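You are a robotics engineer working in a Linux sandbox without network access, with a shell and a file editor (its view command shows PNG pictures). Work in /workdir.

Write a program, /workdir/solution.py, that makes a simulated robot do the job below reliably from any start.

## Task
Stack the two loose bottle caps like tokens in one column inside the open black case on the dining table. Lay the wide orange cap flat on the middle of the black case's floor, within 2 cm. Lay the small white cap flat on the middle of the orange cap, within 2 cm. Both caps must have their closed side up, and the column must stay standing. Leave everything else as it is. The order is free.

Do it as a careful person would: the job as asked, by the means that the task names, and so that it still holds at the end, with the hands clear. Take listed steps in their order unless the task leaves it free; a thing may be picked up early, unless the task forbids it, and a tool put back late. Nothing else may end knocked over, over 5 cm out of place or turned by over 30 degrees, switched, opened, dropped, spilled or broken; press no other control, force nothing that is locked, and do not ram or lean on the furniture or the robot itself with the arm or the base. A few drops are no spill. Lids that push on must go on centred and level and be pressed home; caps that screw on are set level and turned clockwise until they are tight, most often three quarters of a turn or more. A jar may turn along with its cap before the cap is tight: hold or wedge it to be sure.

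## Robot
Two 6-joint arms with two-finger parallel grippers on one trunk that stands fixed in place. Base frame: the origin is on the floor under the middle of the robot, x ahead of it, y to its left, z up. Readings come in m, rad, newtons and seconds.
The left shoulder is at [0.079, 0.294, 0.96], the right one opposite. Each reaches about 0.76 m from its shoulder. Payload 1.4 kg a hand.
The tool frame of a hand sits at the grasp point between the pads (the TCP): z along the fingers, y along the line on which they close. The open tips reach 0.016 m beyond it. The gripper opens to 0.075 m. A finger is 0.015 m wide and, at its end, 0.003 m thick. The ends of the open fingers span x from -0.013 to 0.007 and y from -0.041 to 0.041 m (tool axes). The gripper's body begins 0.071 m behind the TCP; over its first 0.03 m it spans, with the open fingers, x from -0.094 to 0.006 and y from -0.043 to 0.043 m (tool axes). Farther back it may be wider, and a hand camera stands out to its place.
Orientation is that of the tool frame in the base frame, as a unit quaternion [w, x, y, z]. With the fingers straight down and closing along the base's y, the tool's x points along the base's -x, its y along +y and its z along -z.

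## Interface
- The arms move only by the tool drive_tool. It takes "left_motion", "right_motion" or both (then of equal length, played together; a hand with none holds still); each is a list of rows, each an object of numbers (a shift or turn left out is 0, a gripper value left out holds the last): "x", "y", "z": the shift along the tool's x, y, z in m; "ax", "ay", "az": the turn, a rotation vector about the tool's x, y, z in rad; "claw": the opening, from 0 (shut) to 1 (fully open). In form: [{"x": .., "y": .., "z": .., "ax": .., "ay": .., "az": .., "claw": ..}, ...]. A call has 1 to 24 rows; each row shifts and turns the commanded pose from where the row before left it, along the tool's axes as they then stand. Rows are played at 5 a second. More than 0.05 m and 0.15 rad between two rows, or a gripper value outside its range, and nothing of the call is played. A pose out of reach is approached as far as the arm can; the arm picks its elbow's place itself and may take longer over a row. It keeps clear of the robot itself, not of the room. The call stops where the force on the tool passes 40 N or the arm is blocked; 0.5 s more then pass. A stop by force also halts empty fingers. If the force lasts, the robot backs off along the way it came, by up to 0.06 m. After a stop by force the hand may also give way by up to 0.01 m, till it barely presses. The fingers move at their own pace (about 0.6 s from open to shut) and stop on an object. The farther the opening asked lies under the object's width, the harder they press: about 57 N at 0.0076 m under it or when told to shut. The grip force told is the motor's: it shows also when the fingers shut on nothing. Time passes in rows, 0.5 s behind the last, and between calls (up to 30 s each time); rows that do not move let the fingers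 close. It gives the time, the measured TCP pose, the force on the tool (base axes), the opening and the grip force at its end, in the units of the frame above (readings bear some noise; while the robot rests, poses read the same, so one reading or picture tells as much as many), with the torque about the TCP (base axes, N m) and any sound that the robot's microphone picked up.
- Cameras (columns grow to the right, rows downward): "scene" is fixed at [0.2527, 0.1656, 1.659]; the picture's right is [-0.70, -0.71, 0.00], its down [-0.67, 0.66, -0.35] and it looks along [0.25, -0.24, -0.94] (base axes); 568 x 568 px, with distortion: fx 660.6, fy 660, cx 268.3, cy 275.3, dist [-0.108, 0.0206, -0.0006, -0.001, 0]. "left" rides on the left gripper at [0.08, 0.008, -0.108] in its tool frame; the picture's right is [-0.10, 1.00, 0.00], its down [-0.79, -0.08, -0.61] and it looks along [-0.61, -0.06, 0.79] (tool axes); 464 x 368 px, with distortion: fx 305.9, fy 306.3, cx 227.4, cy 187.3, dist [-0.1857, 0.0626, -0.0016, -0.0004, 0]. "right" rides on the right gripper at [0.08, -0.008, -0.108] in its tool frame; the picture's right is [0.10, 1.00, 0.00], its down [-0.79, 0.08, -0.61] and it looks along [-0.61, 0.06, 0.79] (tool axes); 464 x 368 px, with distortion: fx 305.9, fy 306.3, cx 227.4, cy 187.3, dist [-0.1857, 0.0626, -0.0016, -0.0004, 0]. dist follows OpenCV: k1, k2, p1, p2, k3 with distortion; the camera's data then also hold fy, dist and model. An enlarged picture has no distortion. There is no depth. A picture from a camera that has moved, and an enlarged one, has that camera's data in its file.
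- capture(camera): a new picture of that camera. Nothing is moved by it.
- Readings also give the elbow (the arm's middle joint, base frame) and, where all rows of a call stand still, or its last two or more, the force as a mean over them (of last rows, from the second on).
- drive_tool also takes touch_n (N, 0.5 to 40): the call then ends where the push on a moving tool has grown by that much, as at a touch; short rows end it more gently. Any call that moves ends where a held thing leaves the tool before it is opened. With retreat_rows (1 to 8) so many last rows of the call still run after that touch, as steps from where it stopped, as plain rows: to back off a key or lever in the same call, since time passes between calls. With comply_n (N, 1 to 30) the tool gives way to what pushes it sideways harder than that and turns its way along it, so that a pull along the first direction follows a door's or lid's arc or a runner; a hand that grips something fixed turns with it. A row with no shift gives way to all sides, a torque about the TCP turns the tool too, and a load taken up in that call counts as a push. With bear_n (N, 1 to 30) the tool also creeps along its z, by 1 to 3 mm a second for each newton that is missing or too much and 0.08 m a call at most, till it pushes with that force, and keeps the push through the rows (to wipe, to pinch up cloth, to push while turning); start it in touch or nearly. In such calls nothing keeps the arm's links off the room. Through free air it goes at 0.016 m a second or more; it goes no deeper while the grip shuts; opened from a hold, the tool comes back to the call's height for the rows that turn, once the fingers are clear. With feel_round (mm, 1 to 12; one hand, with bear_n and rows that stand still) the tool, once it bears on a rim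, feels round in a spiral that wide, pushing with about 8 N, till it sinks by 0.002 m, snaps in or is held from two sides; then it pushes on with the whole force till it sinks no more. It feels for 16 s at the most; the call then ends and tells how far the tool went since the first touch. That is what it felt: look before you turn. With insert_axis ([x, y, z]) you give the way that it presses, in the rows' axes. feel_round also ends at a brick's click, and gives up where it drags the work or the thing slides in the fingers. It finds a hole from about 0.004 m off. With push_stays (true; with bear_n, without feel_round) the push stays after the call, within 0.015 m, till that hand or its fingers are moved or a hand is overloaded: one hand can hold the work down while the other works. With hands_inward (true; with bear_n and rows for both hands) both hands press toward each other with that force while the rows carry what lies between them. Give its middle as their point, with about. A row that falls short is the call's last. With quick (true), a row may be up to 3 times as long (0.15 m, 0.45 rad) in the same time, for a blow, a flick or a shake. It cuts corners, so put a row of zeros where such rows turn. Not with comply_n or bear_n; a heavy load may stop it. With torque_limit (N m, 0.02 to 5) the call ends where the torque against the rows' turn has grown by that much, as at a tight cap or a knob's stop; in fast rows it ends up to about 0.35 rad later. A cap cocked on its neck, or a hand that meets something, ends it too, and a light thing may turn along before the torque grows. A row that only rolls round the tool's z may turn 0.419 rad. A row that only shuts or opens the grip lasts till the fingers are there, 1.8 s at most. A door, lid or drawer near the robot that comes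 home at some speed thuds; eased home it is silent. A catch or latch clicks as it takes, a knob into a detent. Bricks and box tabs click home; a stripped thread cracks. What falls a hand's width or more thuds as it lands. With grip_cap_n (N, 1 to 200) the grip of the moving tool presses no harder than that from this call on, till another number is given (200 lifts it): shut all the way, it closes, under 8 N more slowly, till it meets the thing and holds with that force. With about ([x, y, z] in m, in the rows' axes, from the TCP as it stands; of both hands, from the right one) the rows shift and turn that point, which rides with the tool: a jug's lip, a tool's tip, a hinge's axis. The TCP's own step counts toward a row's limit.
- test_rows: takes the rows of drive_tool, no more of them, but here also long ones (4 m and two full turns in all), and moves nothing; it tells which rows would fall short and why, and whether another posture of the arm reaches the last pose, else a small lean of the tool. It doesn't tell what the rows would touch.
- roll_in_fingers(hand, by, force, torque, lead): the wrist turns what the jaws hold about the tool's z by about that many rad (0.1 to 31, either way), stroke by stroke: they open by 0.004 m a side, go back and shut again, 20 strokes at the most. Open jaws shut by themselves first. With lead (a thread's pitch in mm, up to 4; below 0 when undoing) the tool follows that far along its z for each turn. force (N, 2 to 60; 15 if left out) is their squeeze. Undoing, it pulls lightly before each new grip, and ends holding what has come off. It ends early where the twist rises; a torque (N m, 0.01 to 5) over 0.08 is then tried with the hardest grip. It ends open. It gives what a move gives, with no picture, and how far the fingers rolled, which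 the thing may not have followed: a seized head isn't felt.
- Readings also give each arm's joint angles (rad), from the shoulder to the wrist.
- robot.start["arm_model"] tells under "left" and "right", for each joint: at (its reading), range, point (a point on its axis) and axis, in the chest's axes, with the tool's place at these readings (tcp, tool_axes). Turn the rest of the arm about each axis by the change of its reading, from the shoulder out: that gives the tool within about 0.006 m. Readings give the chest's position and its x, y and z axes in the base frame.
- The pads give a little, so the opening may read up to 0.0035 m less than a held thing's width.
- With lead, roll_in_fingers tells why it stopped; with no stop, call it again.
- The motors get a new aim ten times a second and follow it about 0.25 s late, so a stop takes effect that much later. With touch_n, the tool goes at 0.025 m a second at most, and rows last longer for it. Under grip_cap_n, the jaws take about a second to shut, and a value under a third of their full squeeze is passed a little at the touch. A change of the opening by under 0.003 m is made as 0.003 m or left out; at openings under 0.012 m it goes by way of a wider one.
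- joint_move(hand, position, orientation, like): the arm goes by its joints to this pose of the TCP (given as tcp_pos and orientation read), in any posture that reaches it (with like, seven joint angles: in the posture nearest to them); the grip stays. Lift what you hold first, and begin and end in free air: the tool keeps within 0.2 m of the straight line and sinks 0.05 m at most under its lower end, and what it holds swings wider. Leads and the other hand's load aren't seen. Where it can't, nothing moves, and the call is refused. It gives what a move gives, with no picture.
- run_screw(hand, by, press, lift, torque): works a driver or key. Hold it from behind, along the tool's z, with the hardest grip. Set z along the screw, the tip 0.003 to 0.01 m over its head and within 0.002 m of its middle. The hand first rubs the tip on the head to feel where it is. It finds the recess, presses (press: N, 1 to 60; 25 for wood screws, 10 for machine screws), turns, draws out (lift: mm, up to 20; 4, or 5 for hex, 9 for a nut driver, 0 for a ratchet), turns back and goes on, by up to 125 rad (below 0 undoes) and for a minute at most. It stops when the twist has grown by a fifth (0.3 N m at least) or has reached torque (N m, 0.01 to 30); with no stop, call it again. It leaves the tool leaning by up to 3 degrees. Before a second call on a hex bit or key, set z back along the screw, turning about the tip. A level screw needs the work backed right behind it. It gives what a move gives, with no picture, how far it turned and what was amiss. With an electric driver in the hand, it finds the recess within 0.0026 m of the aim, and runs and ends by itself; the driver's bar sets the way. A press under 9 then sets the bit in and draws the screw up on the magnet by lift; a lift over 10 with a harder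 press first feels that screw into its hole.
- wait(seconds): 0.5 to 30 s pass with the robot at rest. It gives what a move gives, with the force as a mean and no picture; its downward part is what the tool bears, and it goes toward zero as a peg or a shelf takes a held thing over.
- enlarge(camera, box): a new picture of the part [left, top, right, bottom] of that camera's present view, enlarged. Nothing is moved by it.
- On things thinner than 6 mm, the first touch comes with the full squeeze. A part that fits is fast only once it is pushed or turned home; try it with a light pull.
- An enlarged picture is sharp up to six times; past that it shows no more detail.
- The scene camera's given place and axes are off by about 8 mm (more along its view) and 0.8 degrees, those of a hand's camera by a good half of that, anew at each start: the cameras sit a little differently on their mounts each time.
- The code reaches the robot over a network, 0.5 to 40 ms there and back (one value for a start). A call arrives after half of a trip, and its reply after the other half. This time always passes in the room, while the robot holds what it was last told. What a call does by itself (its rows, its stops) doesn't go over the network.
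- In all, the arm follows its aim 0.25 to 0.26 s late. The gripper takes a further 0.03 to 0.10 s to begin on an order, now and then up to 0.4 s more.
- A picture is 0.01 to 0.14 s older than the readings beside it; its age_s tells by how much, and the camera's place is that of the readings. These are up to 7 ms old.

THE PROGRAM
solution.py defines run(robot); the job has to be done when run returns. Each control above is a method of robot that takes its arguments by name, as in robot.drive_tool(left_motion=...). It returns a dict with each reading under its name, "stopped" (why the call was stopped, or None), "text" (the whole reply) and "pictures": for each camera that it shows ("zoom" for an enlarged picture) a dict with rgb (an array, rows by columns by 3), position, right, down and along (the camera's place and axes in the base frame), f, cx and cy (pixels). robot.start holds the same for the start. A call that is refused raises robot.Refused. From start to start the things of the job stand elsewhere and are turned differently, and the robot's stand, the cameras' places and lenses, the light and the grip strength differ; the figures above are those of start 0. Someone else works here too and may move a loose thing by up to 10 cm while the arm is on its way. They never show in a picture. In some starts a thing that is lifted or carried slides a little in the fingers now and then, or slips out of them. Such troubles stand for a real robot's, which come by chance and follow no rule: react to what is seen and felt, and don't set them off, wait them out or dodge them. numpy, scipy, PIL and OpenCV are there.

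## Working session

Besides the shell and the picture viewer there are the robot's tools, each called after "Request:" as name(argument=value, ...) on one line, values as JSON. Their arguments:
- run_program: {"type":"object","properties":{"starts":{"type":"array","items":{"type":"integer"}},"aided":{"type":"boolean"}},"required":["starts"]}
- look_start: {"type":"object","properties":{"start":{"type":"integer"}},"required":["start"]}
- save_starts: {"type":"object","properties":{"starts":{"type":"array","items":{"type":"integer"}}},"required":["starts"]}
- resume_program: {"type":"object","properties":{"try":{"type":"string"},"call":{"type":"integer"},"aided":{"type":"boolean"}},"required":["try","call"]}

Start 0 reads:
t: 0.0
left_tcp_pos: [0.3386, 0.2058, 0.9541]
left_orientation: [0.004, 0.0, 1.0, 0.001]
left_wrist_force: [0.4, 0.3, -0.3]
left_ft_torque: [0.0, -0.01, 0.01]
left_finger_gap: 0.075
left_grip_force: 0.1
left_joint angles: [0.286, 0.241, 0.0, 1.656, 1.237, 1.574, 0.286]
left_elbow: [0.14, 0.277, 1.216]
right_tcp_pos: [0.3203, -0.0914, 0.9544]
right_orientation: [0.0, -0.001, 1.0, 0.004]
right_wrist_force: [0.1, 0.0, 0.5]
right_ft_torque: [0.02, 0.02, 0.03]
right_finger_gap: 0.075
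right_grip_force: 0.0
right_joint angles: [0.599, 0.37, 0.0, 1.485, 1.279, 1.564, 0.597]
right_elbow: [0.1559, -0.235, 1.2061]
chest position: [-0.0, 0.0001, 0.96]
chest axes: [[1.0, 0.0, 0.0], [0.0, 1.0, 0.0], [0.0, 0.0, 1.0]]
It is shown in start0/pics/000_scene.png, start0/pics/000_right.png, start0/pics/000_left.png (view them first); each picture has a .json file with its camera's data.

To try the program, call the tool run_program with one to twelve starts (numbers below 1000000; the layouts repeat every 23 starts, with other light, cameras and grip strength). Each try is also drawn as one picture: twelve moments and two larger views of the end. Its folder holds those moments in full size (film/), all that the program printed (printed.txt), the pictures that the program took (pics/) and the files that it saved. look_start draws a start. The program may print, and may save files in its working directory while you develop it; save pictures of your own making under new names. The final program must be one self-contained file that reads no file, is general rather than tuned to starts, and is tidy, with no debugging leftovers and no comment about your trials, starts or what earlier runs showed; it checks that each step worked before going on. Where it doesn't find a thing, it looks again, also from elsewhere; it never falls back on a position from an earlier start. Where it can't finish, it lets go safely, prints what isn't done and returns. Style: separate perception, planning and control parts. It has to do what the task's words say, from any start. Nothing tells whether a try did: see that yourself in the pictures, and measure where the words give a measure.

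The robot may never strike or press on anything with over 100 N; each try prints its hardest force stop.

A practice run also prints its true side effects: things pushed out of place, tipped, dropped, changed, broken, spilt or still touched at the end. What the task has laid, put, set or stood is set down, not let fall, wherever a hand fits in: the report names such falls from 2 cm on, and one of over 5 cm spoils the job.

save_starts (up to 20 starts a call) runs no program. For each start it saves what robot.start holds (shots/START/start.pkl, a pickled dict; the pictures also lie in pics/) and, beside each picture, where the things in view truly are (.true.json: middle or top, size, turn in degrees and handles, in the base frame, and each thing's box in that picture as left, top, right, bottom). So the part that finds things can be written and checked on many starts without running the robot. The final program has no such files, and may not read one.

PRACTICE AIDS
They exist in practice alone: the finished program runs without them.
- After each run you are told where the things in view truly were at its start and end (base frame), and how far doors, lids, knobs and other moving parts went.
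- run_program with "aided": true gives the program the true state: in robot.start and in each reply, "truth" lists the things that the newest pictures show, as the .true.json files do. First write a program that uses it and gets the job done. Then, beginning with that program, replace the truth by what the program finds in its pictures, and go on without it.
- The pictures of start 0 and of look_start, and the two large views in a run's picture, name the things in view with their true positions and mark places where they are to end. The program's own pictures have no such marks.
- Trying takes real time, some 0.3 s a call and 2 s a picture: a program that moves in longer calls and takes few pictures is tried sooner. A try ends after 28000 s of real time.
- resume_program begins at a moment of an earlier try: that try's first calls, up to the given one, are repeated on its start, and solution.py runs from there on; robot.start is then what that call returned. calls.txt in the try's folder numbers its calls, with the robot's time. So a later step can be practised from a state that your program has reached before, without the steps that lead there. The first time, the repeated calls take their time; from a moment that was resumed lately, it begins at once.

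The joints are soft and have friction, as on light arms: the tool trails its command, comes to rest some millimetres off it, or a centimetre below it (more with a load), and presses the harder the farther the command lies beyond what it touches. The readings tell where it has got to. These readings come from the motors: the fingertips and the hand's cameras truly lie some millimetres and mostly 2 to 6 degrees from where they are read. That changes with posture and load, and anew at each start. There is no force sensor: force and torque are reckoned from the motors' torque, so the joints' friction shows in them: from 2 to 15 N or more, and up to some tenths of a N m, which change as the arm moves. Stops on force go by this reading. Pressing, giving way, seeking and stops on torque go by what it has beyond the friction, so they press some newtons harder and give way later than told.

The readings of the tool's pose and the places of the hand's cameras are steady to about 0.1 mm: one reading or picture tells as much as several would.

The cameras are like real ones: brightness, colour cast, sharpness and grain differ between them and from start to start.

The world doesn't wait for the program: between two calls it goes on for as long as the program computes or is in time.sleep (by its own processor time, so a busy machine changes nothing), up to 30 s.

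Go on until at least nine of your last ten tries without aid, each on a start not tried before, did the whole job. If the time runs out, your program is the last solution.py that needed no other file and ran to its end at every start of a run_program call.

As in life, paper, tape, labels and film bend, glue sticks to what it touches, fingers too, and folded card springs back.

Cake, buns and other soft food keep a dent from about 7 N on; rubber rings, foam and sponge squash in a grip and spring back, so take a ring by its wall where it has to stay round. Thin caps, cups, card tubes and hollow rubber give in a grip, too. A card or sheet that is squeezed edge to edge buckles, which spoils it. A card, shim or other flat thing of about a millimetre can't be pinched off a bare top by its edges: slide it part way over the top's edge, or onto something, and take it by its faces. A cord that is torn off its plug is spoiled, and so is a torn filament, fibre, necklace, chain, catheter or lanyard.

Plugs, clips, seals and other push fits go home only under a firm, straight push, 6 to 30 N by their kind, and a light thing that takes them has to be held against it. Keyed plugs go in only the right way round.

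```bash
cd /workdir; ls -laR . | head -50; cat start0/pics/*.json; nproc; free -g; python3 -c "import sys, cv2, numpy, scipy; print(sys.version, cv2.__version__, numpy.__version__, scipy.__version__)"
```

```text
.:
total 16
drwxr-xr-x  4 agent agent 4096 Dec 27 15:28 .
drwxr-xr-x 22 root  root  4096 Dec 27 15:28 ..
drwxr-xr-x  2 agent agent 4096 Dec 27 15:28 pics
drwxr-xr-x  3 agent agent 4096 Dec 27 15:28 start0

./pics:
total 8
drwxr-xr-x 2 agent agent 4096 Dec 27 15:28 .
drwxr-xr-x 4 agent agent 4096 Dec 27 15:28 ..

./start0:
total 12
drwxr-xr-x 3 agent agent 4096 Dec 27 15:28 .
drwxr-xr-x 4 agent agent 4096 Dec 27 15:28 ..
drwxr-xr-x 2 agent agent 4096 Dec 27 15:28 pics

./start0/pics:
total 844
drwxr-xr-x 2 agent agent   4096 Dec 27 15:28 .
drwxr-xr-x 3 agent agent   4096 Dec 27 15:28 ..
-rw-r--r-- 1 agent agent    279 Jan  1  1970 000_left.json
-rw-r--r-- 1 agent agent 215616 Jan  1  1970 000_left.png
-rw-r--r-- 1 agent agent    277 Jan  1  1970 000_right.json
-rw-r--r-- 1 agent agent 228163 Jan  1  1970 000_right.png
-rw-r--r-- 1 agent agent    275 Jan  1  1970 000_scene.json
-rw-r--r-- 1 agent agent 394223 Jan  1  1970 000_scene.png
{"position": [0.2576, 0.2136, 1.0614], "right": [0.0959, 0.9954, 0.0015], "down": [0.7818, -0.0762, 0.6189], "along": [0.6162, -0.0581, -0.7855], "f": 305.9, "cx": 227.4, "cy": 187.3, "fy": 306.3, "dist": [-0.1857, 0.0626, -0.0016, -0.0004, 0], "model": "radial", "age_s": 0.084}{"position": [0.2398, -0.101, 1.0615], "right": [-0.1002, 0.9949, 0.0067], "down": [0.7863, 0.075, 0.6134], "along": [0.6097, 0.0667, -0.7897], "f": 305.9, "cx": 227.4, "cy": 187.3, "fy": 306.3, "dist": [-0.1857, 0.0626, -0.0016, -0.0004, 0], "model": "radial", "age_s": 0.081}{"position": [0.2527, 0.1656, 1.659], "right": [-0.7006, -0.7135, 0.0], "down": [-0.6688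, 0.6567, -0.3487], "along": [0.2488, -0.2443, -0.9372], "f": 660.6, "cx": 268.3, "cy": 275.3, "fy": 660.0, "dist": [-0.108, 0.0206, -0.0006, -0.001, 0], "model": "radial", "age_s": 0.08}2
               total        used        free      shared  buff/cache   available
Mem:               3           0           3           0           0           3
Swap:              0           0           0
3.13.15 (main, Aug  5 2026, 12:25:43) [GCC 15.3.0] 4.12.0 2.3.5 1.16.1
```

View /workdir/start0/pics/000_scene.png

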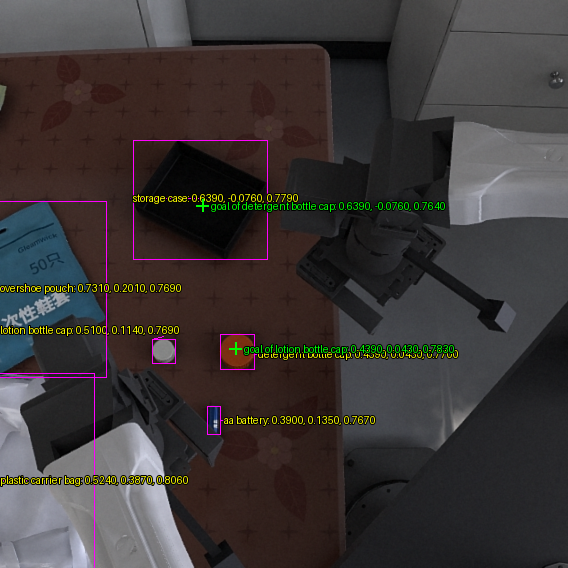

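View /workdir/start0/pics/000_right.png

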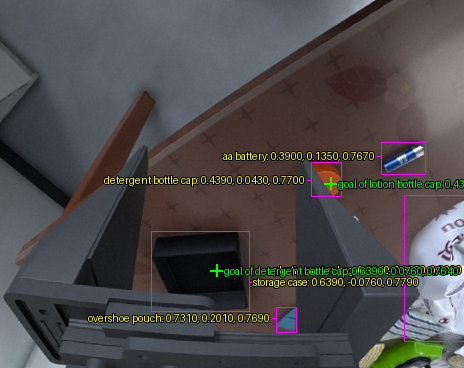

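View /workdir/start0/pics/000_left.png

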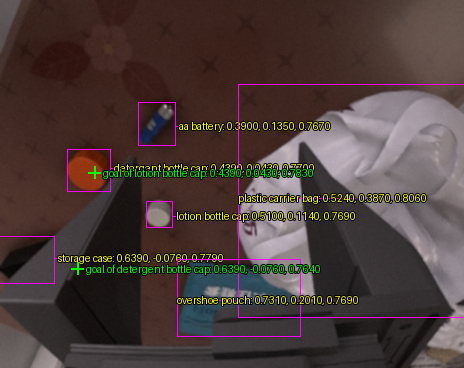

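Request:
save_starts(starts=[0,1,2,3,4,5,6,7,8,9,10,11,12,13,14,15,16,17,18,19])

```text
shots/0: start.pkl, pics/000_scene.true.json, pics/000_right.true.json, pics/000_left.true.json
shots/1: start.pkl, pics/000_scene.true.json, pics/000_right.true.json, pics/000_left.true.json
shots/2: start.pkl, pics/000_scene.true.json, pics/000_right.true.json, pics/000_left.true.json
shots/3: start.pkl, pics/000_scene.true.json, pics/000_right.true.json, pics/000_left.true.json
shots/4: start.pkl, pics/000_scene.true.json, pics/000_right.true.json, pics/000_left.true.json
shots/5: start.pkl, pics/000_scene.true.json, pics/000_right.true.json, pics/000_left.true.json
shots/6: start.pkl, pics/000_scene.true.json, pics/000_right.true.json, pics/000_left.true.json
shots/7: start.pkl, pics/000_scene.true.json, pics/000_right.true.json, pics/000_left.true.json
shots/8: start.pkl, pics/000_scene.true.json, pics/000_right.true.json, pics/000_left.true.json
shots/9: start.pkl, pics/000_scene.true.json, pics/000_right.true.json, pics/000_left.true.json
shots/10: start.pkl, pics/000_scene.true.json, pics/000_right.true.json, pics/000_left.true.json
shots/11: start.pkl, pics/000_scene.true.json, pics/000_right.true.json, pics/000_left.true.json
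shots/12: start.pkl, pics/000_scene.true.json, pics/000_right.true.json, pics/000_left.true.json
shots/13: start.pkl, pics/000_scene.true.json, pics/000_right.true.json, pics/000_left.true.json
shots/14: start.pkl, pics/000_scene.true.json, pics/000_right.true.json, pics/000_left.true.json
shots/15: start.pkl, pics/000_scene.true.json, pics/000_right.true.json, pics/000_left.true.json
shots/16: start.pkl, pics/000_scene.true.json, pics/000_right.true.json, pics/000_left.true.json
shots/17: start.pkl, pics/000_scene.true.json, pics/000_right.true.json, pics/000_left.true.json
shots/18: start.pkl, pics/000_scene.true.json, pics/000_right.true.json, pics/000_left.true.json
shots/19: start.pkl, pics/000_scene.true.json, pics/000_right.true.json, pics/000_left.true.json
```

```bash
cd /workdir; ls -R shots/0; cat shots/0/pics/000_scene.true.json; echo; python3 -c "
import pickle
s=pickle.load(open('shots/0/start.pkl','rb'))
for k,v in s.items():
    if k=='pictures':
        for c,p in v.items(): print(c,{a:(b.shape if a=='rgb' else b) for a,b in p.items()})
    else: print(k,repr(v))
"
```

```text
shots/0:
pics
start.pkl

shots/0/pics:
000_left.json
000_left.png
000_left.true.json
000_right.json
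000_right.png
000_right.true.json
000_scene.json
000_scene.png
000_scene.true.json
{"time_s": 0.0, "things": [{"name": "detergent bottle cap", "centre": [0.439, 0.043, 0.77], "size": [0.045, 0.045, 0.02], "yaw": -45.0, "tilt": 0, "foot_top_z": [0.76, 0.78], "box": [220, 334, 254, 369]}, {"name": "black case", "top": [0.639, -0.076, 0.764], "size": [0.147, 0.117], "yaw": -163.0}, {"name": "lotion bottle cap", "centre": [0.51, 0.114, 0.769], "size": [0.029, 0.029, 0.018], "yaw": -45.0, "tilt": 0, "foot_top_z": [0.76, 0.778], "box": [152, 339, 175, 363]}, {"name": "aa battery", "centre": [0.39, 0.135, 0.767], "size": [0.05, 0.014, 0.015], "yaw": -45.0, "tilt": 0, "foot_top_z": [0.76, 0.774], "box": [207, 406, 220, 434]}, {"name": "plastic carrier bag", "centre": [0.524, 0.387, 0.806], "corners": [[0.686, 0.426, 0.817], [0.517, 0.576, 0.831], [0.354, 0.367, 0.831], [0.513, 0.214, 0.801]], "top_z": 0.86, "box": [-41, 373, 94, 582]}, {"name": "storage case", "centre": [0.639, -0.076, 0.779], "size": [0.153, 0.123, 0.038], "yaw": -163.0, "tilt": 0, "foot_top_z": [0.76, 0.797], "box": [133, 140, 267, 259]}, {"name": "overshoe pouch", "centre": [0.731, 0.201, 0.769], "size": [0.187, 0.217, 0.015], "yaw": -105.0, "tilt": 2, "foot_top_z": [0.759, 0.78], "box": [-42, 201, 106, 377]}]}
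stopped None
text 't: 0.0\nleft_tcp_pos: [0.3386, 0.2058, 0.9541]\nleft_orientation: [0.004, 0.0, 1.0, 0.001]\nleft_wrist_force: [0.4, 0.3, -0.3]\nleft_ft_torque: [0.0, -0.01, 0.01]\nleft_finger_gap: 0.075\nleft_grip_force: 0.1\nleft_joint angles: [0.286, 0.241, 0.0, 1.656, 1.237, 1.574, 0.286]\nleft_elbow: [0.14, 0.277, 1.216]\nright_tcp_pos: [0.3203, -0.0914, 0.9544]\nright_orientation: [0.0, -0.001, 1.0, 0.004]\nright_wrist_force: [0.1, 0.0, 0.5]\nright_ft_torque: [0.02, 0.02, 0.03]\nright_finger_gap: 0.075\nright_grip_force: 0.0\nright_joint angles: [0.599, 0.37, 0.0, 1.485, 1.279, 1.564, 0.597]\nright_elbow: [0.1559, -0.235, 1.2061]\nchest position: [-0.0, 0.0001, 0.96]\nchest axes: [[1.0, 0.0, 0.0], [0.0, 1.0, 0.0], [0.0, 0.0, 1.0]]'
t 0.0
left_tcp_pos [0.3386, 0.2058, 0.9541]
left_orientation [0.004, 0.0, 1.0, 0.001]
left_wrist_force [0.4, 0.3, -0.3]
left_ft_torque [0.0, -0.01, 0.01]
left_finger_gap 0.075
left_grip_force 0.1
left_joint angles [0.286, 0.241, 0.0, 1.656, 1.237, 1.574, 0.286]
left_elbow [0.14, 0.277, 1.216]
right_tcp_pos [0.3203, -0.0914, 0.9544]
right_orientation [0.0, -0.001, 1.0, 0.004]
right_wrist_force [0.1, 0.0, 0.5]
right_ft_torque [0.02, 0.02, 0.03]
right_finger_gap 0.075
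right_grip_force 0.0
right_joint angles [0.599, 0.37, 0.0, 1.485, 1.279, 1.564, 0.597]
right_elbow [0.1559, -0.235, 1.2061]
chest position [-0.0, 0.0001, 0.96]
chest axes [[1.0, 0.0, 0.0], [0.0, 1.0, 0.0], [0.0, 0.0, 1.0]]
scene {'position': array([0.2527, 0.1656, 1.659 ]), 'right': array([-0.7006, -0.7135,  0.    ]), 'down': array([-0.6688,  0.6567, -0.3487]), 'along': array([ 0.2488, -0.2443, -0.9372]), 'f': 660.6, 'cx': 268.3, 'cy': 275.3, 'fy': 660.0, 'dist': array([-0.108 ,  0.0206, -0.0006, -0.001 ,  0.    ]), 'model': 'radial', 'age_s': 0.08, 'rgb': (568, 568, 3)}
right {'position': array([ 0.2398, -0.101 ,  1.0615]), 'right': array([-0.1002,  0.9949,  0.0067]), 'down': array([0.7863, 0.075 , 0.6134]), 'along': array([ 0.6097,  0.0667, -0.7897]), 'f': 305.9, 'cx': 227.4, 'cy': 187.3, 'fy': 306.3, 'dist': array([-0.1857,  0.0626, -0.0016, -0.0004,  0.    ]), 'model': 'radial', 'age_s': 0.081, 'rgb': (368, 464, 3)}
left {'position': array([0.2576, 0.2136, 1.0614]), 'right': array([0.0959, 0.9954, 0.0015]), 'down': array([ 0.7818, -0.0762,  0.6189]), 'along': array([ 0.6162, -0.0581, -0.7855]), 'f': 305.9, 'cx': 227.4, 'cy': 187.3, 'fy': 306.3, 'dist': array([-0.1857,  0.0626, -0.0016, -0.0004,  0.    ]), 'model': 'radial', 'age_s': 0.084, 'rgb': (368, 464, 3)}
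arm_model {'left': {'at': [0.28658, 0.2412, 0.0, 1.65544, 1.23761, 1.57516, 0.28693], 'range': [[-2.58309, 3.01942], [-1.53589, 2.05949], [0.0, 0.0], [0.03491, 3.05433], [-1.53589, 1.53589], [0.03491, 3.10669], [-2.05949, 2.05949]], 'point': [[0.06, 0.3, -0.0409], [0.0792, 0.2943, 0.0], [0.0792, 0.2943, 0.0], [0.1397, 0.2765, 0.2564], [0.3807, 0.2055, 0.2348], [0.4192, 0.1942, 0.1611], [0.3816, 0.2054, 0.1255]], 'axis': [[0.0, 0.0, -1.0], [0.2826, 0.9592, 0.0], [0.0, 0.0, 0.0], [0.2826, 0.9592, 0.0], [0.2826, 0.9592, 0.0], [0.9592, -0.2826, 0.0074], [-0.0083, -0.0021, 1.0]], 'slides': [False, False, False, False, False, False, False], 'tcp': [0.3386, 0.2057, -0.0059], 'tool_axes': [[-1.0, -0.0005, -0.0083], [-0.0005, 1.0, 0.0021], [0.0083, 0.0021, -1.0]]}, 'right': {'at': [0.59812, 0.37071, 0.0, 1.48528, 1.2802, 1.56434, 0.59638], 'range': [[-2.58309, 3.01942], [-1.53589, 2.05949], [0.0, 0.0], [0.03491, 3.05433], [-1.53589, 1.53589], [0.03491, 3.10669], [-2.05949, 2.05949]], 'point': [[0.06, -0.3, -0.0409], [0.0765, -0.2887, 0.0], [0.0765, -0.2887, 0.0], [0.1555, -0.2349, 0.2461], [0.3638, -0.093, 0.2347], [0.3968, -0.0705, 0.1609], [0.3642, -0.0925, 0.1254]], 'axis': [[0.0, 0.0, 1.0], [-0.5631, 0.8264, 0.0], [0.0, 0.0, 0.0], [-0.5631, 0.8264, 0.0], [-0.5631, 0.8264, 0.0], [-0.8264, -0.5631, -0.0054], [0.0008, 0.0084, -1.0]], 'slides': [False, False, False, False, False, False, False], 'tcp': [0.3203, -0.0915, -0.0056], 'tool_axes': [[-1.0, -0.0018, -0.0008], [-0.0018, 1.0, 0.0084], [0.0008, 0.0084, -1.0]]}}
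```

Request:
save_starts(starts=[20,21,22,23,24,25,26,27,28,29,30,31,32,33,34,35,36,37,38,39])

```text
shots/20: start.pkl, pics/000_scene.true.json, pics/000_right.true.json, pics/000_left.true.json
shots/21: start.pkl, pics/000_scene.true.json, pics/000_right.true.json, pics/000_left.true.json
shots/22: start.pkl, pics/000_scene.true.json, pics/000_right.true.json, pics/000_left.true.json
shots/23: start.pkl, pics/000_scene.true.json, pics/000_right.true.json, pics/000_left.true.json
shots/24: start.pkl, pics/000_scene.true.json, pics/000_right.true.json, pics/000_left.true.json
shots/25: start.pkl, pics/000_scene.true.json, pics/000_right.true.json, pics/000_left.true.json
shots/26: start.pkl, pics/000_scene.true.json, pics/000_right.true.json, pics/000_left.true.json
shots/27: start.pkl, pics/000_scene.true.json, pics/000_right.true.json, pics/000_left.true.json
shots/28: start.pkl, pics/000_scene.true.json, pics/000_right.true.json, pics/000_left.true.json
shots/29: start.pkl, pics/000_scene.true.json, pics/000_right.true.json, pics/000_left.true.json
shots/30: start.pkl, pics/000_scene.true.json, pics/000_right.true.json, pics/000_left.true.json
shots/31: start.pkl, pics/000_scene.true.json, pics/000_right.true.json, pics/000_left.true.json
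shots/32: start.pkl, pics/000_scene.true.json, pics/000_right.true.json, pics/000_left.true.json
shots/33: start.pkl, pics/000_scene.true.json, pics/000_right.true.json, pics/000_left.true.json
shots/34: start.pkl, pics/000_scene.true.json, pics/000_right.true.json, pics/000_left.true.json
shots/35: start.pkl, pics/000_scene.true.json, pics/000_right.true.json, pics/000_left.true.json
shots/36: start.pkl, pics/000_scene.true.json, pics/000_right.true.json, pics/000_left.true.json
shots/37: start.pkl, pics/000_scene.true.json, pics/000_right.true.json, pics/000_left.true.json
shots/38: start.pkl, pics/000_scene.true.json, pics/000_right.true.json, pics/000_left.true.json
shots/39: start.pkl, pics/000_scene.true.json, pics/000_right.true.json, pics/000_left.true.json
```

```bash
cd /workdir; mkdir -p dev; cat > dev/summ.py <<'E'
import pickle, json, numpy as np, cv2
for i in range(40):
    s=pickle.load(open(f'shots/{i}/start.pkl','rb'))
    th={}
    for c in ['scene','left','right']:
        for t in json.load(open(f'shots/{i}/pics/000_{c}.true.json'))['things']:
            th.setdefault(t['name'],t)
    print(i,'cam',s['pictures']['scene']['position'], 'L',s['left_tcp_pos'],'R',s['right_tcp_pos'])
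    for n,t in th.items():
        print('    ',n,t.get('centre',t.get('top')),t.get('size'),t.get('yaw'),t.get('tilt'),t.get('foot_top_z'))
ims=[pickle.load(open(f'shots/{i}/start.pkl','rb'))['pictures']['scene']['rgb'] for i in range(24)]
for k in range(4):
    rows=[np.hstack([cv2.putText(ims[k*6+r*3+c].copy(),str(k*6+r*3+c),(5,25),0,0.9,(255,255,0),2) for c in range(3)]) for r in range(2)]
    cv2.imwrite(f'dev/m{k}.png',np.vstack(rows)[:,:,::-1])
E
python3 dev/summ.py | head -210
```

```text
0 cam [0.2527 0.1656 1.659 ] L [0.3386, 0.2058, 0.9541] R [0.3203, -0.0914, 0.9544]
     detergent bottle cap [0.439, 0.043, 0.77] [0.045, 0.045, 0.02] -45.0 0 [0.76, 0.78]
     black case [0.639, -0.076, 0.764] [0.147, 0.117] -163.0 None None
     lotion bottle cap [0.51, 0.114, 0.769] [0.029, 0.029, 0.018] -45.0 0 [0.76, 0.778]
     aa battery [0.39, 0.135, 0.767] [0.05, 0.014, 0.015] -45.0 0 [0.76, 0.774]
     plastic carrier bag [0.524, 0.387, 0.806] None None None None
     storage case [0.639, -0.076, 0.779] [0.153, 0.123, 0.038] -163.0 0 [0.76, 0.797]
     overshoe pouch [0.731, 0.201, 0.769] [0.187, 0.217, 0.015] -105.0 2 [0.759, 0.78]
1 cam [0.5381 0.1377 1.7164] L [0.2867, 0.1701, 1.0115] R [0.251, -0.1015, 1.0195]
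     detergent bottle cap [0.361, 0.063, 0.77] [0.045, 0.045, 0.02] -45.0 0 [0.76, 0.78]
     black case [0.654, -0.051, 0.764] [0.147, 0.117] -146.0 None None
     lotion bottle cap [0.432, 0.134, 0.769] [0.029, 0.029, 0.018] -45.0 0 [0.76, 0.778]
     aa battery [0.312, 0.155, 0.767] [0.05, 0.014, 0.015] -45.0 0 [0.76, 0.774]
     overshoe pouch [0.554, 0.378, 0.769] [0.187, 0.217, 0.015] -105.0 2 [0.759, 0.78]
     plastic carrier bag [0.347, 0.564, 0.806] None None None None
2 cam [ 0.6676 -0.3189  2.0089] L [0.2957, 0.1548, 1.0219] R [0.3134, -0.1124, 0.9545]
     detergent bottle cap [0.448, 0.047, 0.77] [0.045, 0.045, 0.02] -45.0 0 [0.76, 0.78]
     black case [0.646, -0.092, 0.764] [0.147, 0.117] -113.0 None None
     lotion bottle cap [0.518, 0.118, 0.769] [0.029, 0.029, 0.018] -45.0 0 [0.76, 0.778]
     aa battery [0.398, 0.139, 0.767] [0.05, 0.014, 0.015] -45.0 0 [0.76, 0.774]
     storage case [0.646, -0.092, 0.779] [0.153, 0.123, 0.038] -113.0 0 [0.76, 0.797]
     plastic carrier bag [0.524, 0.457, 0.806] None None None None
3 cam [0.1389 0.0934 1.6435] L [0.3392, 0.2046, 0.9542] R [0.2534, -0.1038, 1.0212]
     detergent bottle cap [0.375, 0.049, 0.77] [0.045, 0.045, 0.02] -45.0 0 [0.76, 0.78]
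     black case [0.573, -0.061, 0.764] [0.147, 0.117] 157.0 None None
     lotion bottle cap [0.445, 0.12, 0.769] [0.029, 0.029, 0.018] -45.0 0 [0.76, 0.778]
     aa battery [0.325, 0.141, 0.767] [0.05, 0.014, 0.015] -45.0 0 [0.76, 0.774]
     plastic carrier bag [0.524, 0.387, 0.806] None None None None
     storage case [0.573, -0.061, 0.779] [0.153, 0.123, 0.038] 157.0 0 [0.76, 0.797]
     overshoe pouch [0.731, 0.201, 0.769] [0.187, 0.217, 0.015] -105.0 2 [0.759, 0.78]
4 cam [ 0.5621 -0.1942  1.6368] L [0.3356, 0.2745, 0.9537] R [0.2641, -0.0629, 0.9746]
     detergent bottle cap [0.291, 0.133, 0.77] [0.045, 0.045, 0.02] -45.0 0 [0.76, 0.78]
     black case [0.52, -0.073, 0.764] [0.147, 0.117] 132.0 None None
     lotion bottle cap [0.362, 0.204, 0.769] [0.029, 0.029, 0.018] -45.0 0 [0.76, 0.778]
     aa battery [0.242, 0.225, 0.767] [0.05, 0.014, 0.015] -45.0 0 [0.76, 0.774]
     plastic carrier bag [0.524, 0.387, 0.806] None None None None
     storage case [0.52, -0.073, 0.779] [0.153, 0.123, 0.038] 132.0 0 [0.76, 0.797]
     overshoe pouch [0.731, 0.201, 0.769] [0.187, 0.217, 0.015] -105.0 2 [0.759, 0.78]
5 cam [ 0.5495 -0.2488  1.6836] L [0.3141, 0.1098, 0.9543] R [0.3003, -0.1403, 1.0116]
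     detergent bottle cap [0.565, 0.001, 0.77] [0.045, 0.045, 0.02] -45.0 0 [0.76, 0.78]
     black case [0.663, -0.138, 0.764] [0.147, 0.117] -5.0 None None
     lotion bottle cap [0.636, 0.072, 0.769] [0.029, 0.029, 0.018] -45.0 0 [0.76, 0.778]
     aa battery [0.516, 0.093, 0.767] [0.05, 0.014, 0.015] -45.0 0 [0.76, 0.774]
     storage case [0.663, -0.138, 0.779] [0.153, 0.123, 0.038] -5.0 0 [0.76, 0.797]
6 cam [ 0.3876 -0.1313  1.6567] L [0.3142, 0.1109, 0.9549] R [0.3137, -0.116, 0.9541]
     detergent bottle cap [0.439, 0.043, 0.77] [0.045, 0.045, 0.02] -45.0 0 [0.76, 0.78]
     black case [0.544, -0.131, 0.764] [0.147, 0.117] 67.0 None None
     lotion bottle cap [0.51, 0.114, 0.769] [0.029, 0.029, 0.018] -45.0 0 [0.76, 0.778]
     aa battery [0.39, 0.135, 0.767] [0.05, 0.014, 0.015] -45.0 0 [0.76, 0.774]
     storage case [0.544, -0.131, 0.779] [0.153, 0.123, 0.038] 67.0 0 [0.76, 0.797]
     plastic carrier bag [0.524, 0.387, 0.806] None None None None
7 cam [ 0.7122 -0.0705  1.6989] L [0.2657, 0.0597, 0.992] R [0.2767, -0.1857, 1.0248]
     detergent bottle cap [0.46, -0.035, 0.77] [0.045, 0.045, 0.02] -45.0 0 [0.76, 0.78]
     black case [0.662, -0.208, 0.764] [0.147, 0.117] -93.0 None None
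     lotion bottle cap [0.53, 0.035, 0.769] [0.029, 0.029, 0.018] -45.0 0 [0.76, 0.778]
     aa battery [0.41, 0.056, 0.767] [0.05, 0.014, 0.015] -45.0 0 [0.76, 0.774]
8 cam [ 0.2519 -0.1082  1.7127] L [0.2974, 0.1534, 1.0177] R [0.292, -0.1615, 0.9879]
     detergent bottle cap [0.453, -0.014, 0.77] [0.045, 0.045, 0.02] -45.0 0 [0.76, 0.78]
     black case [0.681, -0.077, 0.764] [0.147, 0.117] -93.0 None None
     lotion bottle cap [0.523, 0.057, 0.769] [0.029, 0.029, 0.018] -45.0 0 [0.76, 0.778]
     aa battery [0.403, 0.078, 0.767] [0.05, 0.014, 0.015] -45.0 0 [0.76, 0.774]
     plastic carrier bag [0.595, 0.387, 0.806] None None None None
9 cam [0.0368 0.0047 1.9522] L [0.3137, 0.1177, 0.9544] R [0.3541, -0.1714, 0.9544]
     detergent bottle cap [0.487, -0.063, 0.77] [0.045, 0.045, 0.02] -45.0 0 [0.76, 0.78]
     black case [0.625, -0.092, 0.764] [0.147, 0.117] -139.0 None None
     lotion bottle cap [0.558, 0.008, 0.769] [0.029, 0.029, 0.018] -45.0 0 [0.76, 0.778]
     aa battery [0.438, 0.029, 0.767] [0.05, 0.014, 0.015] -45.0 0 [0.76, 0.774]
     storage case [0.625, -0.092, 0.779] [0.153, 0.123, 0.038] -139.0 0 [0.76, 0.797]
     plastic carrier bag [0.489, 0.422, 0.806] None None None None
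     overshoe pouch [0.695, 0.237, 0.769] [0.187, 0.217, 0.015] -105.0 2 [0.759, 0.78]
10 cam [0.1191 0.1228 1.6802] L [0.3746, 0.2833, 0.9535] R [0.266, -0.0581, 0.9548]
     detergent bottle cap [0.302, 0.122, 0.77] [0.045, 0.045, 0.02] -45.0 0 [0.76, 0.78]
     black case [0.586, -0.013, 0.764] [0.147, 0.117] -57.0 None None
     lotion bottle cap [0.373, 0.193, 0.769] [0.029, 0.029, 0.018] -45.0 0 [0.76, 0.778]
     aa battery [0.253, 0.214, 0.767] [0.05, 0.014, 0.015] -45.0 0 [0.76, 0.774]
     plastic carrier bag [0.524, 0.387, 0.806] None None None None
     storage case [0.586, -0.013, 0.779] [0.153, 0.123, 0.038] -57.0 0 [0.76, 0.797]
     overshoe pouch [0.73, 0.202, 0.769] [0.187, 0.217, 0.015] -105.0 2 [0.759, 0.78]
     striped dish sponge [0.772, 0.401, 0.779] None None None None
11 cam [ 0.4932 -0.2318  1.6356] L [0.3376, 0.2075, 0.9534] R [0.2583, -0.0864, 1.018]
     detergent bottle cap [0.487, 0.091, 0.77] [0.045, 0.045, 0.02] -45.0 0 [0.76, 0.78]
     black case [0.569, -0.126, 0.764] [0.147, 0.117] -62.0 None None
     lotion bottle cap [0.558, 0.162, 0.769] [0.029, 0.029, 0.018] -45.0 0 [0.76, 0.778]
     aa battery [0.438, 0.183, 0.767] [0.05, 0.014, 0.015] -45.0 0 [0.76, 0.774]
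     plastic carrier bag [0.56, 0.422, 0.806] None None None None
     storage case [0.569, -0.126, 0.779] [0.153, 0.123, 0.038] -62.0 0 [0.76, 0.797]
12 cam [0.3539 0.0282 1.7237] L [0.2925, 0.3589, 0.953] R [0.2722, 0.0242, 0.9759]
     detergent bottle cap [0.347, 0.219, 0.77] [0.045, 0.045, 0.02] -45.0 0 [0.76, 0.78]
     black case [0.612, 0.11, 0.764] [0.147, 0.117] 153.0 None None
     lotion bottle cap [0.418, 0.289, 0.769] [0.029, 0.029, 0.018] -45.0 0 [0.76, 0.778]
     aa battery [0.298, 0.31, 0.767] [0.05, 0.014, 0.015] -45.0 0 [0.76, 0.774]
     plastic carrier bag [0.595, 0.458, 0.806] None None None None
     storage case [0.612, 0.11, 0.779] [0.153, 0.123, 0.038] 153.0 0 [0.76, 0.797]
13 cam [ 0.5362 -0.1765  1.6718] L [0.2806, 0.181, 1.0167] R [0.322, -0.0876, 0.9544]
     detergent bottle cap [0.308, 0.116, 0.77] [0.045, 0.045, 0.02] -45.0 0 [0.76, 0.78]
     black case [0.531, -0.057, 0.764] [0.147, 0.117] 76.0 None None
     lotion bottle cap [0.379, 0.187, 0.769] [0.029, 0.029, 0.018] -45.0 0 [0.76, 0.778]
     aa battery [0.259, 0.208, 0.767] [0.05, 0.014, 0.015] -45.0 0 [0.76, 0.774]
     storage case [0.531, -0.057, 0.779] [0.153, 0.123, 0.038] 76.0 0 [0.76, 0.797]
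     plastic carrier bag [0.489, 0.422, 0.806] None None None None
14 cam [ 0.7181 -0.1528  1.6189] L [0.3785, 0.1896, 0.954] R [0.314, -0.1081, 0.9567]
     detergent bottle cap [0.528, 0.061, 0.77] [0.045, 0.045, 0.02] -45.0 0 [0.76, 0.78]
     black case [0.631, -0.011, 0.764] [0.147, 0.117] -143.0 None None
     lotion bottle cap [0.598, 0.132, 0.769] [0.029, 0.029, 0.018] -45.0 0 [0.76, 0.778]
     aa battery [0.478, 0.153, 0.767] [0.05, 0.014, 0.015] -45.0 0 [0.76, 0.774]
     plastic carrier bag [0.595, 0.387, 0.806] None None None None
     storage case [0.631, -0.011, 0.779] [0.153, 0.123, 0.038] -143.0 0 [0.76, 0.797]
15 cam [ 0.2359 -0.095   1.6922] L [0.3346, 0.2691, 1.0012] R [0.2703, -0.0089, 0.9538]
     detergent bottle cap [0.334, 0.161, 0.77] [0.045, 0.045, 0.02] -45.0 0 [0.76, 0.78]
     black case [0.612, 0.019, 0.764] [0.147, 0.117] -118.0 None None
     lotion bottle cap [0.404, 0.232, 0.769] [0.029, 0.029, 0.018] -45.0 0 [0.76, 0.778]
     aa battery [0.284, 0.253, 0.767] [0.05, 0.014, 0.015] -45.0 0 [0.76, 0.774]
     plastic carrier bag [0.524, 0.457, 0.806] None None None None
     storage case [0.612, 0.019, 0.779] [0.153, 0.123, 0.038] -118.0 0 [0.76, 0.797]
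16 cam [0.1398 0.0533 1.6273] L [0.3418, 0.272, 0.9539] R [0.2614, -0.0752, 0.9954]
     detergent bottle cap [0.392, 0.103, 0.77] [0.045, 0.045, 0.02] -45.0 0 [0.76, 0.78]
     black case [0.555, -0.032, 0.764] [0.147, 0.117] 137.0 None None
     lotion bottle cap [0.463, 0.173, 0.769] [0.029, 0.029, 0.018] -45.0 0 [0.76, 0.778]
     aa battery [0.343, 0.194, 0.767] [0.05, 0.014, 0.015] -45.0 0 [0.76, 0.774]
     plastic carrier bag [0.56, 0.422, 0.806] None None None None
     storage case [0.555, -0.032, 0.779] [0.153, 0.123, 0.038] 137.0 0 [0.76, 0.797]
17 cam [ 0.5666 -0.0646  1.6357] L [0.3505, 0.1851, 0.954] R [0.269, -0.0382, 0.9545]
     detergent bottle cap [0.342, 0.082, 0.77] [0.045, 0.045, 0.02] -45.0 0 [0.76, 0.78]
     black case [0.477, -0.013, 0.764] [0.147, 0.117] 75.0 None None
     lotion bottle cap [0.413, 0.153, 0.769] [0.029, 0.029, 0.018] -45.0 0 [0.76, 0.778]
     aa battery [0.293, 0.174, 0.767] [0.05, 0.014, 0.015] -45.0 0 [0.76, 0.774]
     storage case [0.477, -0.013, 0.779] [0.153, 0.123, 0.038] 75.0 0 [0.76, 0.797]
     plastic carrier bag [0.524, 0.387, 0.806] None None None None
     overshoe pouch [0.73, 0.202, 0.769] [0.187, 0.217, 0.015] -105.0 2 [0.759, 0.78]
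18 cam [ 0.6186 -0.1283  1.642 ] L [0.3478, 0.3086, 0.9813] R [0.2702, -0.0324, 0.9548]
     detergent bottle cap [0.275, 0.149, 0.77] [0.045, 0.045, 0.02] -45.0 0 [0.76, 0.78]
     black case [0.504, -0.053, 0.764] [0.147, 0.117] 90.0 None None
     lotion bottle cap [0.346, 0.22, 0.769] [0.029, 0.029, 0.018] -45.0 0 [0.76, 0.778]
     plastic carrier bag [0.489, 0.422, 0.806] None None None None
     aa battery [0.226, 0.241, 0.767] [0.05, 0.014, 0.015] -45.0 0 [0.76, 0.774]
     storage case [0.504, -0.053, 0.779] [0.153, 0.123, 0.038] 90.0 0 [0.76, 0.797]
     overshoe pouch [0.695, 0.237, 0.769] [0.187, 0.217, 0.015] -105.0 2 [0.759, 0.78]
19 cam [ 0.4319 -0.01    1.7255] L [0.3405, 0.3457, 0.953] R [0.2697, -0.0456, 0.9542]
     detergent bottle cap [0.314, 0.181, 0.77] [0.045, 0.045, 0.02] -45.0 0 [0.76, 0.78]
     black case [0.573, -0.035, 0.764] [0.147, 0.117] -89.0 None None
     lotion bottle cap [0.385, 0.252, 0.769] [0.029, 0.029, 0.018] -45.0 0 [0.76, 0.778]
     aa battery [0.265, 0.273, 0.767] [0.05, 0.014, 0.015] -45.0 0 [0.76, 0.774]
     plastic carrier bag [0.524, 0.457, 0.806] None None None None
     storage case [0.573, -0.035, 0.779] [0.153, 0.123, 0.038] -89.0 0 [0.76, 0.797]
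     overshoe pouch [0.731, 0.272, 0.769] [0.187, 0.217, 0.015] -105.0 2 [0.759, 0.78]
20 cam [ 0.284  -0.115   1.7078] L [0.3069, 0.2461, 0.9534] R [0.2708, -0.0279, 0.98]
     detergent bottle cap [0.334, 0.161, 0.77] [0.045, 0.045, 0.02] -45.0 0 [0.76, 0.78]
     black case [0.583, -0.07, 0.764] [0.147, 0.117] 81.0 None None
     lotion bottle cap [0.405, 0.231, 0.769] [0.029, 0.029, 0.018] -45.0 0 [0.76, 0.778]
     aa battery [0.285, 0.252, 0.767] [0.05, 0.014, 0.015] -45.0 0 [0.76, 0.774]
     plastic carrier bag [0.56, 0.422, 0.806] None None None None
     storage case [0.583, -0.07, 0.779] [0.153, 0.123, 0.038] 81.0 0 [0.76, 0.797]
21 cam [ 0.6754 -0.09    1.6273] L [0.3311, 0.2653, 1.017] R [0.326, -0.0742, 0.9544]
     detergent bottle cap [0.351, 0.144, 0.77] [0.045, 0.045, 0.02] -45.0 0 [0.76, 0.78]
     black case [0.557, -0.1, 0.764] [0.147, 0.117] 42.0 None None
     lotion bottle cap [0.422, 0.214, 0.769] [0.029, 0.029, 0.018] -45.0 0 [0.76, 0.778]
     aa battery [0.302, 0.235, 0.767] [0.05, 0.014, 0.015] -45.0 0 [0.76, 0.774]
     storage case [0.557, -0.1, 0.779] [0.153, 0.123, 0.038] 42.0 0 [0.76, 0.797]
     plastic carrier bag [0.524, 0.457, 0.806] None None None None
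22 cam [ 0.3734 -0.0969  1.6959] L [0.2626, 0.2962, 0.9905] R [0.2724, -0.0014, 0.9546]
     detergent bottle cap [0.305, 0.19, 0.77] [0.045, 0.045, 0.02] -45.0 0 [0.76, 0.78]
     black case [0.53, -0.001, 0.764] [0.147, 0.117] 103.0 None None
     lotion bottle cap [0.376, 0.26, 0.769] [0.029, 0.029, 0.018] -45.0 0 [0.76, 0.778]
     aa battery [0.256, 0.281, 0.767] [0.05, 0.014, 0.015] -45.0 0 [0.76, 0.774]
     storage case [0.53, -0.001, 0.779] [0.153, 0.123, 0.038] 103.0 0 [0.76, 0.797]
     plastic carrier bag [0.524, 0.457, 0.806] None None None None
23 cam [ 0.6653 -0.2351  1.6566] L [0.299, 0.1476, 1.0166] R [0.3125, -0.1193, 0.9806]
     detergent bottle cap [0.439, 0.043, 0.77] [0.045, 0.045, 0.02] -45.0 0 [0.76, 0.78]
     black case [0.639, -0.076, 0.764] [0.147, 0.117] -163.0 None None
     lotion bottle cap [0.51, 0.114, 0.769] [0.029, 0.029, 0.018] -45.0 0 [0.76, 0.778]
     aa battery [0.39, 0.135, 0.767] [0.05, 0.014, 0.015] -45.0 0 [0.76, 0.774]
     plastic carrier bag [0.524, 0.387, 0.806] None None None None
     storage case [0.639, -0.076, 0.779] [0.153, 0.123, 0.038] -163.0 0 [0.76, 0.797]
24 cam [ 0.5492 -0.1267  1.7176] L [0.3035, 0.1376, 1.0013] R [0.3146, -0.102, 0.954]
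     detergent bottle cap [0.361, 0.063, 0.77] [0.045, 0.045, 0.02] -45.0 0 [0.76, 0.78]
     black case [0.654, -0.052, 0.764] [0.147, 0.117] -146.0 None None
     lotion bottle cap [0.432, 0.134, 0.769] [0.029, 0.029, 0.018] -45.0 0 [0.76, 0.778]
     aa battery [0.312, 0.155, 0.767] [0.05, 0.014, 0.015] -45.0 0 [0.76, 0.774]
     storage case [0.654, -0.052, 0.779] [0.153, 0.123, 0.038] -146.0 0 [0.76, 0.797]
     overshoe pouch [0.554, 0.378, 0.769] [0.187, 0.217, 0.015] -105.0 2 [0.759, 0.78]
25 cam [ 0.7522 -0.1631  1.6443] L [0.3603, 0.1607, 0.9545] R [0.3166, -0.1024, 0.9544]
     detergent bottle cap [0.448, 0.047, 0.77] [0.045, 0.045, 0.02] -45.0 0 [0.76, 0.78]
     black case [0.646, -0.092, 0.764] [0.147, 0.117] -113.0 None None
     lotion bottle cap [0.518, 0.118, 0.769] [0.029, 0.029, 0.018] -45.0 0 [0.76, 0.778]
     aa battery [0.398, 0.139, 0.767] [0.05, 0.014, 0.015] -45.0 0 [0.76, 0.774]
     plastic carrier bag [0.524, 0.457, 0.806] None None None None
     storage case [0.646, -0.092, 0.779] [0.153, 0.123, 0.038] -113.0 0 [0.76, 0.797]
     overshoe pouch [0.731, 0.272, 0.769] [0.187, 0.217, 0.015] -105.0 2 [0.759, 0.78]
26 cam [0.6291 0.1107 1.6572] L [0.2939, 0.1582, 1.0072] R [0.311, -0.1122, 0.9542]
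     detergent bottle cap [0.375, 0.049, 0.77] [0.045, 0.045, 0.02] -45.0 0 [0.76, 0.78]
     black case [0.573, -0.061, 0.764] [0.147, 0.117] 157.0 None None
     lotion bottle cap [0.445, 0.12, 0.769] [0.029, 0.029, 0.018] -45.0 0 [0.76, 0.778]
     aa battery [0.325, 0.141, 0.767] [0.05, 0.014, 0.015] -45.0 0 [0.76, 0.774]
     storage case [0.573, -0.061, 0.779] [0.153, 0.123, 0.038] 157.0 0 [0.76, 0.797]
     plastic carrier bag [0.524, 0.387, 0.806] None None None None
27 cam [ 0.587  -0.0373  1.6599] L [0.2878, 0.1706, 0.9985] R [0.2712, -0.0357, 0.9776]
     detergent bottle cap [0.291, 0.133, 0.77] [0.045, 0.045, 0.02] -45.0 0 [0.76, 0.78]
     black case [0.52, -0.073, 0.764] [0.147, 0.117] 132.0 None None
     lotion bottle cap [0.362, 0.204, 0.769] [0.029, 0.029, 0.018] -45.0 0 [0.76, 0.778]
     aa battery [0.242, 0.225, 0.767] [0.05, 0.014, 0.015] -45.0 0 [0.76, 0.774]
     storage case [0.52, -0.073, 0.779] [0.153, 0.123, 0.038] 132.0 0 [0.76, 0.797]
     plastic carrier bag [0.524, 0.387, 0.806] None None None None
28 cam [ 0.2194 -0.1065  1.6678] L [0.3026, 0.1422, 0.9959] R [0.3458, -0.1862, 0.9539]
     detergent bottle cap [0.565, 0.001, 0.77] [0.045, 0.045, 0.02] -45.0 0 [0.76, 0.78]
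     black case [0.663, -0.138, 0.764] [0.147, 0.117] -5.0 None None
     lotion bottle cap [0.636, 0.071, 0.769] [0.029, 0.029, 0.018] -45.0 0 [0.76, 0.778]
     aa battery [0.516, 0.092, 0.767] [0.05, 0.014, 0.015] -45.0 0 [0.76, 0.774]
     storage case [0.663, -0.138, 0.779] [0.153, 0.123, 0.038] -5.0 0 [0.76, 0.797]
29 cam [ 0.6584 -0.2312  1.602 ] L [0.3074, 0.1349, 0.9545] R [0.3529, -0.1756, 0.9541]
     detergent bottle cap [0.439, 0.043, 0.77] [0.045, 0.045, 0.02] -45.0 0 [0.76, 0.78]
```

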